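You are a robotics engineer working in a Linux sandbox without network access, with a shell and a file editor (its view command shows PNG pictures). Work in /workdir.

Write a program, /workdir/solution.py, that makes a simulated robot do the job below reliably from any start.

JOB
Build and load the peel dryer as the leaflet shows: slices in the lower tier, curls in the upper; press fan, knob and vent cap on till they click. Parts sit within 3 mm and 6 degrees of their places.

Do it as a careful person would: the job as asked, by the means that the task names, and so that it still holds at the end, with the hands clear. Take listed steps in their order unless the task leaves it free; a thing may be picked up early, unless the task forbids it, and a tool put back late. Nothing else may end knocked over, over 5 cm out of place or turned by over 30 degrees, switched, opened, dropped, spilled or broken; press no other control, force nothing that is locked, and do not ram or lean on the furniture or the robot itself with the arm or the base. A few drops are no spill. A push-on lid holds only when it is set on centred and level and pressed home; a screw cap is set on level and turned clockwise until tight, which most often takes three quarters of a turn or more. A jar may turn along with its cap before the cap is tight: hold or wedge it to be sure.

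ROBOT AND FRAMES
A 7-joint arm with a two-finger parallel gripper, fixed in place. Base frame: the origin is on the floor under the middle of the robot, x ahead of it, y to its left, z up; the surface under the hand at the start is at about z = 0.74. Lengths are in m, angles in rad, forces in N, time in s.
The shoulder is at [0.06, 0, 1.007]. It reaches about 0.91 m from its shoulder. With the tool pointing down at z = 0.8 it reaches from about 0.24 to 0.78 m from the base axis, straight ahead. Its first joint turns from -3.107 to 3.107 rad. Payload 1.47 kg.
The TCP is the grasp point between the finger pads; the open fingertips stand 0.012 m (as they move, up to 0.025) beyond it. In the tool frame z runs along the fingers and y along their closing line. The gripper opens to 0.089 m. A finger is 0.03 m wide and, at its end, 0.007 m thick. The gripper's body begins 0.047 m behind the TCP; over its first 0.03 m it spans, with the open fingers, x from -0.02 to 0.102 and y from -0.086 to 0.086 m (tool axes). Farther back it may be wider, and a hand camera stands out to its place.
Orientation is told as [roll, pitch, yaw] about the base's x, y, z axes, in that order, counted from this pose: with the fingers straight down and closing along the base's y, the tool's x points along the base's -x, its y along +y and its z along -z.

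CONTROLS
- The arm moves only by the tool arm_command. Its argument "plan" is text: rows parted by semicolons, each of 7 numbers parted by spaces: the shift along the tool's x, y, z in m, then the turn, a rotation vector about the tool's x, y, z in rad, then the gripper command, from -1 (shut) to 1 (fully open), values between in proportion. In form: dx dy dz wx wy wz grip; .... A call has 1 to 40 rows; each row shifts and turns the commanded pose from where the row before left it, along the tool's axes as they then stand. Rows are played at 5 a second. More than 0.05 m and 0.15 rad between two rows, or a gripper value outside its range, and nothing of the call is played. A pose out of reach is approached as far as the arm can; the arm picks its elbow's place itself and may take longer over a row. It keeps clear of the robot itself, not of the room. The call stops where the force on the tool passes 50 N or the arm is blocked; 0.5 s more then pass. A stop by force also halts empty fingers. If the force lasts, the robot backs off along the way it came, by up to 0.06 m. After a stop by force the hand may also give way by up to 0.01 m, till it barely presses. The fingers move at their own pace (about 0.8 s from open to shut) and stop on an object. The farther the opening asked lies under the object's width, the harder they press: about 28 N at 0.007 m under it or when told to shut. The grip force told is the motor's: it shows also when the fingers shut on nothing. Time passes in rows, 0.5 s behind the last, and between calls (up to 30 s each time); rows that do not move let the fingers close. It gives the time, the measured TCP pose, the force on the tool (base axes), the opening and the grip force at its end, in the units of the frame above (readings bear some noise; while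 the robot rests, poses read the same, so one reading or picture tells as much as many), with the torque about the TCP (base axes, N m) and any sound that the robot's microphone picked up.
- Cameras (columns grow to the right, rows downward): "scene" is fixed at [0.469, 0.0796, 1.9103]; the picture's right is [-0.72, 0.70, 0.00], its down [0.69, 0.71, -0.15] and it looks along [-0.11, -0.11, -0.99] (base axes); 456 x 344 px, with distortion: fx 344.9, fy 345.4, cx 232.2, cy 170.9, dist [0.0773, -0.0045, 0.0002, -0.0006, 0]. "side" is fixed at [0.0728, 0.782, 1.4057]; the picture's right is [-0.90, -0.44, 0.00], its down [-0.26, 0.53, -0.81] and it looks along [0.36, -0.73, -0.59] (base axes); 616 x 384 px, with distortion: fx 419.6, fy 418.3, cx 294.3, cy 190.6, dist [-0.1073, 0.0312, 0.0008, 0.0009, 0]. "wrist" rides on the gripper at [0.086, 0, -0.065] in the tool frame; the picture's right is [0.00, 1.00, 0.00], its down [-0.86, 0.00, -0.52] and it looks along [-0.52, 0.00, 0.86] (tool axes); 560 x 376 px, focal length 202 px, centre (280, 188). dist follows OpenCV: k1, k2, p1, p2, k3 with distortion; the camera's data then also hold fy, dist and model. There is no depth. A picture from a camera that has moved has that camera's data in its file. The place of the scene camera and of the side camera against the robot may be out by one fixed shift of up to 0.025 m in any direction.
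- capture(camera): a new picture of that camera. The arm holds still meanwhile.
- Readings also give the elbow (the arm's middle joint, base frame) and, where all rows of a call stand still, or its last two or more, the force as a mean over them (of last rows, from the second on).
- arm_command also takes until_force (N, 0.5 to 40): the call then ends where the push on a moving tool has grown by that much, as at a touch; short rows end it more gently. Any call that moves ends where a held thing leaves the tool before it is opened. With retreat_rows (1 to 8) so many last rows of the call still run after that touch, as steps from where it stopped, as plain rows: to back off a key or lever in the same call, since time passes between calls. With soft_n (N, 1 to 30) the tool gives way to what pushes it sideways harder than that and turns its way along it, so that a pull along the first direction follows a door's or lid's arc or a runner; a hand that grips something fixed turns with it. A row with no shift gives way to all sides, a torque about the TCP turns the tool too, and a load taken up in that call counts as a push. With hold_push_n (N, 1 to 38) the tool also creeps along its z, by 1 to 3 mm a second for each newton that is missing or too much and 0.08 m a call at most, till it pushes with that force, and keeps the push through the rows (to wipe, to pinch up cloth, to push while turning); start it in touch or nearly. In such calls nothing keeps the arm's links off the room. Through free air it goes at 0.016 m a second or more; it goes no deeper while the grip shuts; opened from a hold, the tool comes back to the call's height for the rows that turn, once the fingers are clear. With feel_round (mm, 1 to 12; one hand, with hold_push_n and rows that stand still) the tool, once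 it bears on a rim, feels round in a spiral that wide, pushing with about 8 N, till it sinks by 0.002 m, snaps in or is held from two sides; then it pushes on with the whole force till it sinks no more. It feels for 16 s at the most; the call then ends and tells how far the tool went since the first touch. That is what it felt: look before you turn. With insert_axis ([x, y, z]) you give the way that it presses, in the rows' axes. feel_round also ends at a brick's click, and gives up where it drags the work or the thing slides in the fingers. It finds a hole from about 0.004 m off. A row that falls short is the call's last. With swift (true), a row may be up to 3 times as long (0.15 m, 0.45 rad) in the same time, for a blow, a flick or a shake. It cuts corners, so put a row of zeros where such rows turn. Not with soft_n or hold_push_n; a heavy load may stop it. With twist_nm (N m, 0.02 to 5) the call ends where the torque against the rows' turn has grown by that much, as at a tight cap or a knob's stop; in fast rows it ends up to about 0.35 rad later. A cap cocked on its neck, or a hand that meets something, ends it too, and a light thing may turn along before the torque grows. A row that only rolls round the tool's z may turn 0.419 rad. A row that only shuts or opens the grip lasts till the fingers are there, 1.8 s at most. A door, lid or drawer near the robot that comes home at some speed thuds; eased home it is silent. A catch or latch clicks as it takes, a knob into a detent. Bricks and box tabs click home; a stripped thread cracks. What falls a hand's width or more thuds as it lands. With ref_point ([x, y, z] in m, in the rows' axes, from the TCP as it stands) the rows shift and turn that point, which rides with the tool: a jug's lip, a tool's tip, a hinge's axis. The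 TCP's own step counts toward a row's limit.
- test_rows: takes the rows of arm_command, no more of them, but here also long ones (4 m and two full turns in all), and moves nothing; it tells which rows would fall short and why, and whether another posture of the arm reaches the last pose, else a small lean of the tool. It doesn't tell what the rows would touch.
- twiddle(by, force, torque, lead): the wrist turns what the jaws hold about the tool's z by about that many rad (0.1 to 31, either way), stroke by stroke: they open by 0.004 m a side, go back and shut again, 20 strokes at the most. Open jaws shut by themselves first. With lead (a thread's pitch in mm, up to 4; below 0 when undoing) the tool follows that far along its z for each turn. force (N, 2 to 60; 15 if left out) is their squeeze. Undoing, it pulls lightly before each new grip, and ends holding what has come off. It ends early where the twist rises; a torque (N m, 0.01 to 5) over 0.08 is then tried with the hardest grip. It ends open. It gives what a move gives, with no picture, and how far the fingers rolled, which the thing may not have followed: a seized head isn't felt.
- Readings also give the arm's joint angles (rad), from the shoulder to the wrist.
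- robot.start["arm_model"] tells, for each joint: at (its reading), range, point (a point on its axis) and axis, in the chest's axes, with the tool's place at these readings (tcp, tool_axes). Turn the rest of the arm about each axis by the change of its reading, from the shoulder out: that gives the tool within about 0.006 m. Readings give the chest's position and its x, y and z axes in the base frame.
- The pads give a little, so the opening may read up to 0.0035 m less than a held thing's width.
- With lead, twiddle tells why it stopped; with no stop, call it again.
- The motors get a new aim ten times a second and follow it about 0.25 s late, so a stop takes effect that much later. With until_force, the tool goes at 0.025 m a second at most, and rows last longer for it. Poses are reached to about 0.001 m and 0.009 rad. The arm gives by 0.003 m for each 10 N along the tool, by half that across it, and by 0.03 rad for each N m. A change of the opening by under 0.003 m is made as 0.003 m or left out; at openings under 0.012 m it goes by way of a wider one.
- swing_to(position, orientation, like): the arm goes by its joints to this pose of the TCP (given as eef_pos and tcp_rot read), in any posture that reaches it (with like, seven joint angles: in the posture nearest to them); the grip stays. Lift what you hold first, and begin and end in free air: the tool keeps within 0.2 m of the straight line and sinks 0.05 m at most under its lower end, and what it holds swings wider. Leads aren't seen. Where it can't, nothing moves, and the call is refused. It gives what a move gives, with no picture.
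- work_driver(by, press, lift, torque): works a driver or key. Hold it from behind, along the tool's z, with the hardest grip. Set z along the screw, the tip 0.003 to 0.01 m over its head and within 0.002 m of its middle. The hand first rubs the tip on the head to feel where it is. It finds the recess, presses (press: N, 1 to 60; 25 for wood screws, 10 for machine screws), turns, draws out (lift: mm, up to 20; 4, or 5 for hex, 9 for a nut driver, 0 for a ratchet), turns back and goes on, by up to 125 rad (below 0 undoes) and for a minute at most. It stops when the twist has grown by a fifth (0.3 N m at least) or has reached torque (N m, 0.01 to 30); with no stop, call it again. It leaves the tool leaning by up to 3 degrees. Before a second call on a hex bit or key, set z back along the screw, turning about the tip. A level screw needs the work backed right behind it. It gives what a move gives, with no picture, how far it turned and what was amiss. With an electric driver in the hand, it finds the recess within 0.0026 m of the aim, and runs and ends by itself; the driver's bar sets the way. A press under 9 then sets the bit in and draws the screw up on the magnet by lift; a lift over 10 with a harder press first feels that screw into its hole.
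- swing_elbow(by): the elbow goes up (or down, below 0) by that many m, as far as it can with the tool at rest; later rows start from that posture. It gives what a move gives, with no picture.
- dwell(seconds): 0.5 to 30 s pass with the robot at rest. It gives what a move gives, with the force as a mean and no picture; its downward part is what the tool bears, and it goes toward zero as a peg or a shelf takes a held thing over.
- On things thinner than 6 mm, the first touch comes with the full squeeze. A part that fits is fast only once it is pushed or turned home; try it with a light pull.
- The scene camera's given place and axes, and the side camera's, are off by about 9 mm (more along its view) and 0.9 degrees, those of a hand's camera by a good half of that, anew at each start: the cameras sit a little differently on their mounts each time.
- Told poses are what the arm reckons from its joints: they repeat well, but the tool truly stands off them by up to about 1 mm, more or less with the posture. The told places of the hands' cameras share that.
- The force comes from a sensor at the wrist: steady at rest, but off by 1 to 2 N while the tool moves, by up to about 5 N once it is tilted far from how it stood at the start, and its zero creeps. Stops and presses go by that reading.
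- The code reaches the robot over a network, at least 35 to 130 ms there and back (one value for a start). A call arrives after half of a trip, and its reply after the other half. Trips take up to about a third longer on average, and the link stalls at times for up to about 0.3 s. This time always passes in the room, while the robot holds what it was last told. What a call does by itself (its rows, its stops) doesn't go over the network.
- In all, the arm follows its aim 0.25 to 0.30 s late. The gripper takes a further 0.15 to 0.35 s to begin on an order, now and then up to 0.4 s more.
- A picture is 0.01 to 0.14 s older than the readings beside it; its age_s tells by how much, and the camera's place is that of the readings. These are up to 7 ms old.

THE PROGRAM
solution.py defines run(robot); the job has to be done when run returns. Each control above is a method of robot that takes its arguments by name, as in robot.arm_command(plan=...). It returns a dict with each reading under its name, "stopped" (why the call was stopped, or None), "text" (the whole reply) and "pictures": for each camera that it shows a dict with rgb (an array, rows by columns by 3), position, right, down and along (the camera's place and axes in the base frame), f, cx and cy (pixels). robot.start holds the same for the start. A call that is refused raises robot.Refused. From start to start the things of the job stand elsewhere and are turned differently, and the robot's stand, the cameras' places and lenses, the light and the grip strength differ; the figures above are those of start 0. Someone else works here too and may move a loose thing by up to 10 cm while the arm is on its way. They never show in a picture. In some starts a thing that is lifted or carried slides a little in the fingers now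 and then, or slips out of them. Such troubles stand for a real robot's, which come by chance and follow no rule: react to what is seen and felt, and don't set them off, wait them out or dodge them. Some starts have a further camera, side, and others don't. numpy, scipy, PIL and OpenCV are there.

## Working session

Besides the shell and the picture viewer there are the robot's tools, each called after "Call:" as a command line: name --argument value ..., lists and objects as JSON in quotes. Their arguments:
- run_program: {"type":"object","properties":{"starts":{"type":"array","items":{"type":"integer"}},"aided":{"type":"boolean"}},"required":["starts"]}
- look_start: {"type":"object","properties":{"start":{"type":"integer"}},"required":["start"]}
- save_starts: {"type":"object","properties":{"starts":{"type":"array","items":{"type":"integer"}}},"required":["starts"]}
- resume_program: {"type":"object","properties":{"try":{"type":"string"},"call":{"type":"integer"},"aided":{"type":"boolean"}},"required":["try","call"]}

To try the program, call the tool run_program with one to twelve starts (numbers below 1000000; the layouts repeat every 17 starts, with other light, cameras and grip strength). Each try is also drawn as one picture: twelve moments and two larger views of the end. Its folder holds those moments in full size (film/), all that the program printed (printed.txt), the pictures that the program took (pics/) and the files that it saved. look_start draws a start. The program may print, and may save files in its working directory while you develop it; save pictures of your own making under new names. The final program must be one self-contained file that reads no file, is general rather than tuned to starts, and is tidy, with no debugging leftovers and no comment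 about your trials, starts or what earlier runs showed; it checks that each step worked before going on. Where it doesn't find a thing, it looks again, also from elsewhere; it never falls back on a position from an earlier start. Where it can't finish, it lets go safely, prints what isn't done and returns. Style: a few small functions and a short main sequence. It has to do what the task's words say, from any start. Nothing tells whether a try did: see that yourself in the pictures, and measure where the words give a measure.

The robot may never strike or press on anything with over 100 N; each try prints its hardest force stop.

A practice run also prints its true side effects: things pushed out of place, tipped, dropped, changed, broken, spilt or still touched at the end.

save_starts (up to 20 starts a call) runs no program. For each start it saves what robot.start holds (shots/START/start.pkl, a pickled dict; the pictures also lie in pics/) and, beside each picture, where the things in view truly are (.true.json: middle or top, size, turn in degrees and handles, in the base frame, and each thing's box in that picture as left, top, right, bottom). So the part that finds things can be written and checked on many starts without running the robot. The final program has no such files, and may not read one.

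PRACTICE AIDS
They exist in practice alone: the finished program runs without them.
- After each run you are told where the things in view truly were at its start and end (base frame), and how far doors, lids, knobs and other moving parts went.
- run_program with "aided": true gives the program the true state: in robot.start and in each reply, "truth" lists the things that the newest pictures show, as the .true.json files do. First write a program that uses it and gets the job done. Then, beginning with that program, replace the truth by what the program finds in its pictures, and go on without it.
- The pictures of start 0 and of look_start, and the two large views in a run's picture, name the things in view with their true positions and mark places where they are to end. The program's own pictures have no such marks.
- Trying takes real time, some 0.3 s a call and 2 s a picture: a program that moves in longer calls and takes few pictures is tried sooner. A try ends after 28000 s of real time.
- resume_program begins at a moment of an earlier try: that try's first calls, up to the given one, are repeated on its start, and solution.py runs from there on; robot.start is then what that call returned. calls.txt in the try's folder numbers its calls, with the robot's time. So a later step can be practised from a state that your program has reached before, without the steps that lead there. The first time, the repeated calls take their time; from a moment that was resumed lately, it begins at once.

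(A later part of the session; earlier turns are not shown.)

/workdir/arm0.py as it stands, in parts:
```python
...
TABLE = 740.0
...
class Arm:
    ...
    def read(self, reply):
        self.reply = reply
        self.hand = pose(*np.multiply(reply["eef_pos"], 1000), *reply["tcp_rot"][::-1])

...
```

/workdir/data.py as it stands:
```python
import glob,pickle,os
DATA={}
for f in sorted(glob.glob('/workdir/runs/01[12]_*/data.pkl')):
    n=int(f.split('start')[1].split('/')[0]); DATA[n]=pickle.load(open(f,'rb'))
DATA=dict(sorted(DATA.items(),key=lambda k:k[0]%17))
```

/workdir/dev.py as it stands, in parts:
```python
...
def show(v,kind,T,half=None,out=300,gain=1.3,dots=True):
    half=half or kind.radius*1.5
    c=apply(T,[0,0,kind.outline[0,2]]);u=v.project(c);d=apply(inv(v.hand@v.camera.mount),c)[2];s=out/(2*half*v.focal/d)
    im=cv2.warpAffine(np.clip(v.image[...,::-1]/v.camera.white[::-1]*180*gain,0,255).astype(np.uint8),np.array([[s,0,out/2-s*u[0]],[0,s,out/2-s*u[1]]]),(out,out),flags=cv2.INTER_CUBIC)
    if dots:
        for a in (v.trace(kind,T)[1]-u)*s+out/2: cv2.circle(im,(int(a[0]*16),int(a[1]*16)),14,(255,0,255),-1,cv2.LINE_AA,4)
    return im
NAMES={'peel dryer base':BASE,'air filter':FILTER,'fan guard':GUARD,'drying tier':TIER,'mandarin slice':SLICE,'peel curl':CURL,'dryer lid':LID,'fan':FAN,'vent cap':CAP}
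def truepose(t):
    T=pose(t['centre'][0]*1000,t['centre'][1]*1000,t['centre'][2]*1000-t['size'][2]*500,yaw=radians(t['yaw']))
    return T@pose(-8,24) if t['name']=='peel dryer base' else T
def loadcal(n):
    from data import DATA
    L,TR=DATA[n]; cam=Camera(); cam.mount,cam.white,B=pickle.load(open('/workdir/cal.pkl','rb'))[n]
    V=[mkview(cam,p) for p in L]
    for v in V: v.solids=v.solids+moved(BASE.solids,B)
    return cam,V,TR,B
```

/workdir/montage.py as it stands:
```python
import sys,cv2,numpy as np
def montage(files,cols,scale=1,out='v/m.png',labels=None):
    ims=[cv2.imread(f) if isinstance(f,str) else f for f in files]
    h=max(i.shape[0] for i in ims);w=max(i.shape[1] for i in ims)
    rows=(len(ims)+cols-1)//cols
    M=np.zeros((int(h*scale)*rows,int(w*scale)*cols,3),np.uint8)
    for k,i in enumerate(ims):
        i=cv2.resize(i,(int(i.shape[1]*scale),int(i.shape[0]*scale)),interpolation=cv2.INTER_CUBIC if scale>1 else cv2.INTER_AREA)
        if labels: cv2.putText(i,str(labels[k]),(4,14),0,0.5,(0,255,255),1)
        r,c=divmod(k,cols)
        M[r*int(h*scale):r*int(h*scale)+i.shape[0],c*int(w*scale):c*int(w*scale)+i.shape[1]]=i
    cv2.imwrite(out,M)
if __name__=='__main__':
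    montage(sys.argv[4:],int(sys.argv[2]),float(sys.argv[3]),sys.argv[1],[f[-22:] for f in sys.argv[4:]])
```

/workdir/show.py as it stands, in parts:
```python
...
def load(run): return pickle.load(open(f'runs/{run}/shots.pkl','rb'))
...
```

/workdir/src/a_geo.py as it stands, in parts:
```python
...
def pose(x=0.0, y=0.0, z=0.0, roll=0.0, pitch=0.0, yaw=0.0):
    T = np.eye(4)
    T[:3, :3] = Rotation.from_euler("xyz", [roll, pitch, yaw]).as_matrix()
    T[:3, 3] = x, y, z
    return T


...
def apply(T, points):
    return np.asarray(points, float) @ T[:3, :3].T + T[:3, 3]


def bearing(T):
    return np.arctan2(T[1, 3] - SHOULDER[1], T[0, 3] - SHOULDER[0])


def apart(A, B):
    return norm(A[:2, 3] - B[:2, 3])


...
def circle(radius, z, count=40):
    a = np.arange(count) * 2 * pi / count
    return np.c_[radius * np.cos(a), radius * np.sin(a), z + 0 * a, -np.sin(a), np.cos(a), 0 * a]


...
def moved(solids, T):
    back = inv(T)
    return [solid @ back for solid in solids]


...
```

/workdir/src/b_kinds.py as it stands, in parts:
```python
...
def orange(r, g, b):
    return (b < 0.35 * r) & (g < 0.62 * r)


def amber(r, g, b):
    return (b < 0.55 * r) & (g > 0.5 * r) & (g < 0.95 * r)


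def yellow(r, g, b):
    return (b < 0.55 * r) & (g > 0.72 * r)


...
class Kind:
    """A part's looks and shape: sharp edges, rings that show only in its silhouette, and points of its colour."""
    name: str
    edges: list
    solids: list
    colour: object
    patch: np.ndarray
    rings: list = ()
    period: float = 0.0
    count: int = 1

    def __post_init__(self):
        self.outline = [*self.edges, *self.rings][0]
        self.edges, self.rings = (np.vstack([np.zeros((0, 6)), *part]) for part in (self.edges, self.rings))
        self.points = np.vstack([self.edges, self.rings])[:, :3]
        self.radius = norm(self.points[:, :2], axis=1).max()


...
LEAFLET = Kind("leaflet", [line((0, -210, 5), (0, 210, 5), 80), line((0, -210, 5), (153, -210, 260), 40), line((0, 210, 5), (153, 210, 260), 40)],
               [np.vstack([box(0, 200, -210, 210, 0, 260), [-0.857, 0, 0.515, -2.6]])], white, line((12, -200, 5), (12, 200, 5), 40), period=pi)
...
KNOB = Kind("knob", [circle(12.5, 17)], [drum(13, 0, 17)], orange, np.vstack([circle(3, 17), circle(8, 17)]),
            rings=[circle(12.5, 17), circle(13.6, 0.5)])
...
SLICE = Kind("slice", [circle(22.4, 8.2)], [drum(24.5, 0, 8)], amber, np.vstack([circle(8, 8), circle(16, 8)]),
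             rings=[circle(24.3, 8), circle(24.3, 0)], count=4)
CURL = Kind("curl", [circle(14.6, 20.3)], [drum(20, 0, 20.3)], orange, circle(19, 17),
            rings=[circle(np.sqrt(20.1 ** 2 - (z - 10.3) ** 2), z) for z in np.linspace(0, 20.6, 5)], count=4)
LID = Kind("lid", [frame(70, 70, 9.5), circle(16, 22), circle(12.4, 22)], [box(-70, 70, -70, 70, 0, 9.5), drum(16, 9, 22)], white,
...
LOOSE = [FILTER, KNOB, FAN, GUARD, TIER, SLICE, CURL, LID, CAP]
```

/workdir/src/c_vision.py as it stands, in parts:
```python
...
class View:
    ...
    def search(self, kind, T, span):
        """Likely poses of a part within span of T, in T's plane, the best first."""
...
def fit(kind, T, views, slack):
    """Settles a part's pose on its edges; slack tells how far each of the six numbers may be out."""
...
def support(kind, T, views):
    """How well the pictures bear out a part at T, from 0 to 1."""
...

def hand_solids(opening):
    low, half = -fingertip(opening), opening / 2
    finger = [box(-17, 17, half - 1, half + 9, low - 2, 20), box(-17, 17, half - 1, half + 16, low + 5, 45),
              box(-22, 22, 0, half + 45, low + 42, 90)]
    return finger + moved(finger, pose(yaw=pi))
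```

```bash
cd /workdir; python - <<'E'
s=open('src/b_kinds.py').read()
s=s.replace("(b < 0.35 * r) & (g < 0.62 * r)","(b < 0.4 * r) & (g < 0.64 * r)")
s=s.replace("(b < 0.55 * r) & (g > 0.5 * r) & (g < 0.95 * r)","(b < 0.6 * r) & (g > 0.62 * r) & (g < 0.88 * r) & (r > 0.6)")
s=s.replace("(b < 0.55 * r) & (g > 0.72 * r)","(b < 0.42 * r) & (g > 0.76 * r)")
s=s.replace("circle(19, 17)","circle(18.5, 16)")
open('src/b_kinds.py','w').write(s)
s=open('src/c_vision.py').read()
s=s.replace('''def hand_solids''','''def likeness(kind, T, views):
    """The support of the part's edges, scaled down where its colour is missing."""
    tints = np.concatenate([view.tints(kind.colour, apply(T, kind.patch[:, :3])) for view in views])
    return support(kind, T, views) * min(1.0, tints.sum() / (kind.share * max(len(tints), 1)))


def hand_solids''')
open('src/c_vision.py','w').write(s)
s=open('src/b_kinds.py').read()
s=s.replace("    count: int = 1\n","    count: int = 1\n    share: float = 0.8\n").replace("0, 20.6, 5)], count=4","0, 20.6, 5)], count=4, share=0.4")
open('src/b_kinds.py','w').write(s)
E
cat > t2.py <<'E'
from dev import *
from data import *
import sys
from multiprocessing import Pool
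cv2.setNumThreads(1)
def one(n):
    cam,V,TR,B=loadcal(n); S=[v for v in V if v.name in('survey','first')]
    t=time.time()
    C=[c for v in S for c in v.search(LEAFLET,pose(*B[:2,3],TABLE,yaw=bearing(B)),450)[:2]]
    F=[fit(LEAFLET,c,S,[20,20,2,.005,.02,.1]) for c in C]
    sc=[support(LEAFLET,f,S) for f in F]; LF=F[np.argmax(sc)]
    for v in S: v.solids=v.solids+moved(LEAFLET.solids,LF)
    out=[]
    for k in LOOSE:
        found=[]
        for v in S:
            eye=v.hand@pose(-40)
            for c in v.search(k,pose(*eye[:2,3],TABLE+(14 if k is SLICE else 6)),330):
                if any(apart(c,f)<3 for _,f in found): continue
                T=fit(k,c,S,[6,6,6,.002,.002,.1]); found.append((likeness(k,T,S),T))
        out+=[(s,k.name,T) for s,T in found]
    return n,max(sc),LF,out,time.time()-t
if __name__=='__main__':
    R=Pool(2).map(one,list(DATA)); pickle.dump(R,open('survey.pkl','wb'))
E
cat > t3.py <<'E'
from dev import *
from data import *
import collections
R=pickle.load(open('survey.pkl','rb')); TRU=collections.defaultdict(list); FAL=collections.defaultdict(list)
for n,ls,LF,out,t in R:
    print(n,round(ls,2),round(t),end=' | ')
    TR=DATA[n][1]
    for k in LOOSE:
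        true=[np.multiply(t['centre'],1000) for t in TR if NAMES[t['name']] is k]; mine=sorted([(s,T) for s,kn,T in out if kn==k.name],key=lambda a:-a[0])
        if k is KNOB: true=[mine[0][1][:3,3]]
        for c in true: TRU[k.name].append((round(float(max([s for s,T in mine if norm(T[:2,3]-c[:2])<7],default=0)),2),n))
        FAL[k.name].append((round(float(max([s for s,T in mine if all(norm(T[:2,3]-c[:2])>k.radius for c in true)],default=0)),2),n))
print()
for k in TRU: print(k,'true',sorted(TRU[k])[:6],'false',sorted(FAL[k])[::-1][:4])
E
OMP_NUM_THREADS=1 OPENBLAS_NUM_THREADS=1 python t2.py; python t3.py
```

```text
17 0.89 31 | 1 0.93 31 | 19 0.99 30 | 20 0.97 32 | 4 1.01 31 | 5 0.96 30 | 23 0.94 31 | 7 1.0 32 | 8 0.47 31 | 9 0.95 31 | 10 0.99 32 | 11 0.99 32 | 12 1.01 31 | 13 0.97 31 | 14 0.97 31 | 15 0.97 31 | 16 0.98 30 | 
filter true [(0.0, 8), (0.77, 20), (0.78, 23), (0.79, 5), (0.8, 14), (0.81, 1)] false [(0.16, 11), (0.13, 5), (0.13, 4), (0.12, 19)]
knob true [(0.23, 8), (0.29, 1), (0.35, 7), (0.49, 14), (0.61, 4), (0.75, 17)] false [(0.31, 15), (0.27, 13), (0.26, 10), (0.25, 20)]
fan true [(0.0, 5), (0.71, 12), (0.75, 13), (0.76, 8), (0.77, 1), (0.77, 15)] false [(0.1, 11), (0.07, 8), (0.05, 12), (0.04, 15)]
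guard true [(0.76, 12), (0.78, 8), (0.79, 13), (0.79, 14), (0.79, 16), (0.79, 17)] false [(0.96, 12), (0.95, 16), (0.89, 5), (0.88, 10)]
tier true [(0.77, 14), (0.79, 8), (0.8, 8), (0.8, 20), (0.82, 9), (0.83, 1)] false [(0.2, 11), (0.19, 17), (0.17, 16), (0.17, 15)]
slice true [(0.87, 17), (0.88, 8), (0.88, 15), (0.89, 8), (0.89, 9), (0.89, 12)] false [(0.26, 11), (0.23, 20), (0.23, 1), (0.22, 16)]
curl true [(0.46, 16), (0.48, 10), (0.49, 9), (0.5, 1), (0.5, 15), (0.53, 13)] false [(0.44, 20), (0.43, 19), (0.39, 15), (0.36, 17)]
lid true [(0.66, 16), (0.67, 1), (0.68, 14), (0.69, 5), (0.72, 7), (0.73, 9)] false [(0.31, 16), (0.3, 4), (0.24, 20), (0.24, 10)]
cap true [(0.53, 15), (0.62, 16), (0.63, 11), (0.64, 12), (0.67, 5), (0.68, 17)] false [(0.34, 12), (0.34, 7), (0.32, 5), (0.31, 10)]
```

```bash
cd /workdir; cat > t4.py <<'E'
from dev import *
from data import *
R={r[0]:r for r in pickle.load(open('survey.pkl','rb'))}
ims=[];lab=[]
for n,k,m in ((8,KNOB,1),(1,KNOB,1),(7,KNOB,1),(14,KNOB,1),(12,GUARD,2),(16,GUARD,2),(5,FAN,0),(16,CURL,4),(15,CAP,1)):
    cam,V,TR,B=loadcal(n); S=[v for v in V if v.name in('survey','first')]
    mine=sorted([(s,T) for s,kn,T in R[n][3] if kn==k.name],key=lambda a:-a[0])[:m]
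    if k is CURL: mine=[(s,T) for s,kn,T in R[n][3] if kn=='curl' and .4<s<.5][:1]
    if not m: mine=[(0,truepose([t for t in TR if t['name']=='fan'][0]))]
    for s,T in mine:
        for v in S: ims.append(show(v,k,T,k.radius*2.2,150,1.2)); lab.append(f'{n} {s:.2f} {support(k,T,[v]):.2f}')
        ims+= [ims[-1]*0]*(6-len(S)); lab+=['']*(6-len(S))
montage(ims,12,1,'v/a.png',lab)
E
python t4.py
```

```text
(no output)
```

View /workdir/v/a.png

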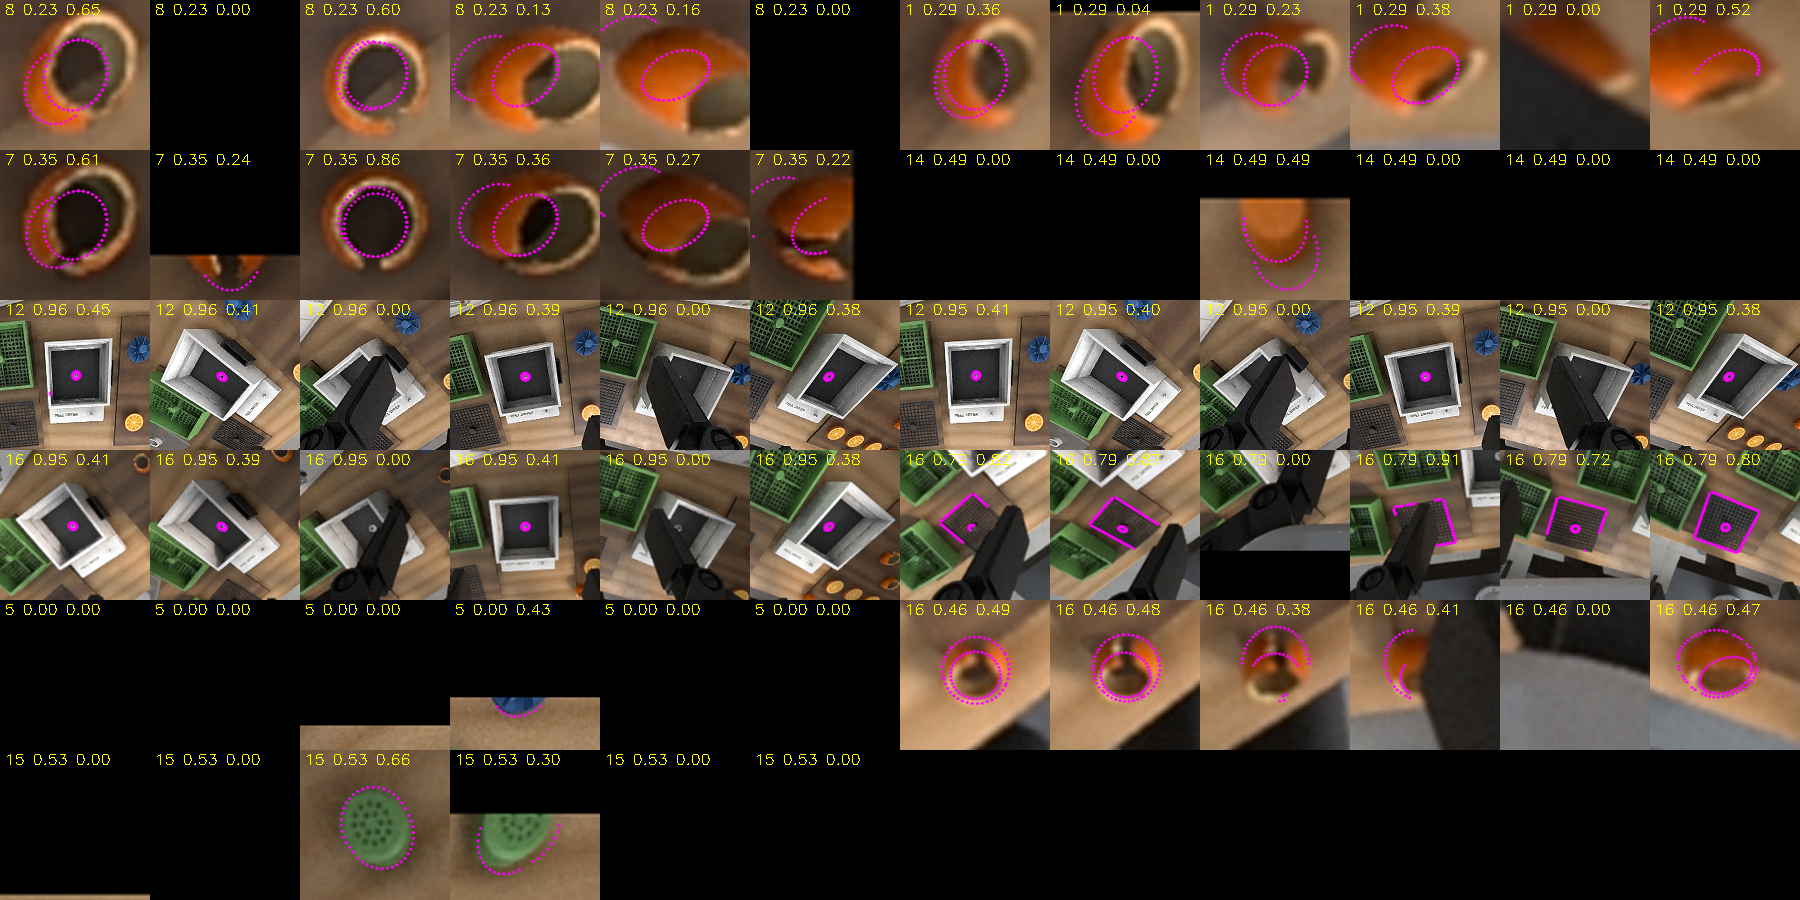

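```bash
cd /workdir; cat > t4.py <<'E'
from dev import *
from data import *
R={r[0]:r for r in pickle.load(open('survey.pkl','rb'))}
for n in DATA:
    cam,V,TR,B=loadcal(n); S=[v for v in V if v.name!='cal']; k=KNOB; F=[]
    if R[n][1]>.7:
        for v in S: v.solids=v.solids+moved(LEAFLET.solids,R[n][2])
    for v in S:
        for c in v.search(k,pose(*(v.hand@pose(-40))[:2,3],TABLE+6),400):
            T=fit(k,c,S,[6,6,6,.002,.002,.1]); F.append((likeness(k,T,S),T))
    s,T=max(F,key=lambda a:a[0]); print(n,round(s,2),T[:3,3].round(),'from shoulder',round(norm(T[:2,3]-SHOULDER)),'rel leaflet',(inv(R[n][2])@T)[:2,3].round(), 'far others',[(t['name'],(inv(R[n][2])@truepose(t))[:2,3].round().tolist()) for t in TR if (inv(R[n][2])@truepose(t))[0,3]>-40 and abs((inv(R[n][2])@truepose(t))[1,3])<340])
E
python t4.py
```

```text
17 0.73 [ 540. -215.  748.] from shoulder 526 rel leaflet [-117. -211.] far others [('fan', [25.0, -320.0])]
1 0.75 [787. 227. 741.] from shoulder 762 rel leaflet [ -55. -402.] far others []
19 0.84 [ 615. -289.  748.] from shoulder 626 rel leaflet [-119. -305.] far others [('vent cap', [48.0, -301.0])]
20 0.83 [ 560. -334.  749.] from shoulder 601 rel leaflet [-105. -344.] far others [('fan', [39.0, -298.0])]
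4 0.56 [748. 198. 745.] from shoulder 716 rel leaflet [ -16. -274.] far others []
5 0.88 [617. 270. 748.] from shoulder 619 rel leaflet [ -67. -216.] far others [('vent cap', [11.0, -277.0])]
23 0.87 [ 537. -369.  749.] from shoulder 603 rel leaflet [ -88. -366.] far others [('fan', [39.0, -340.0])]
7 0.21 [586. 100. 747.] from shoulder 535 rel leaflet [-223. -307.] far others [('vent cap', [-3.0, -259.0])]
8 0.8 [904. 208. 740.] from shoulder 870 rel leaflet [ -66. -483.] far others []
9 0.77 [ 615. -241.  749.] from shoulder 605 rel leaflet [ -61. -273.] far others []
10 0.72 [ 513. -437.  749.] from shoulder 629 rel leaflet [-197. -365.] far others [('fan', [30.0, -296.0])]
11 0.79 [ 708. -421.  741.] from shoulder 772 rel leaflet [  69. -438.] far others [('vent cap', [47.0, -311.0])]
12 0.78 [ 615. -427.  749.] from shoulder 700 rel leaflet [-121. -384.] far others [('vent cap', [-31.0, -330.0])]
13 0.84 [830. 301. 738.] from shoulder 827 rel leaflet [  55. -292.] far others []
14 0.38 [799. 389. 748.] from shoulder 835 rel leaflet [ 111. -366.] far others []
15 0.79 [ 575. -378.  749.] from shoulder 639 rel leaflet [ 377. -473.] far others [('peel dryer base', [338.0, -178.0]), ('fan guard', [144.0, 13.0]), ('drying tier', [197.0, 244.0]), ('mandarin slice', [161.0, -338.0]), ('drying tier', [344.0, 21.0]), ('peel curl', [95.0, -321.0]), ('dryer lid', [403.0, 198.0])]
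16 0.79 [ 653. -400.  740.] from shoulder 715 rel leaflet [ -62. -333.] far others []
```

```bash
cd /workdir; ls shots/7/pics; python - <<'E'
import cv2,glob
from montage import montage
montage([glob.glob(f'shots/{n}/pics/*scene.png')[0] for n in (7,8,14,13)],2,1.6,'v/a.png',[7,8,14,13])
E
```

```text
000_scene.json
000_scene.png
000_scene.true.json
000_side.json
000_side.png
000_side.true.json
000_wrist.json
000_wrist.png
000_wrist.true.json
```

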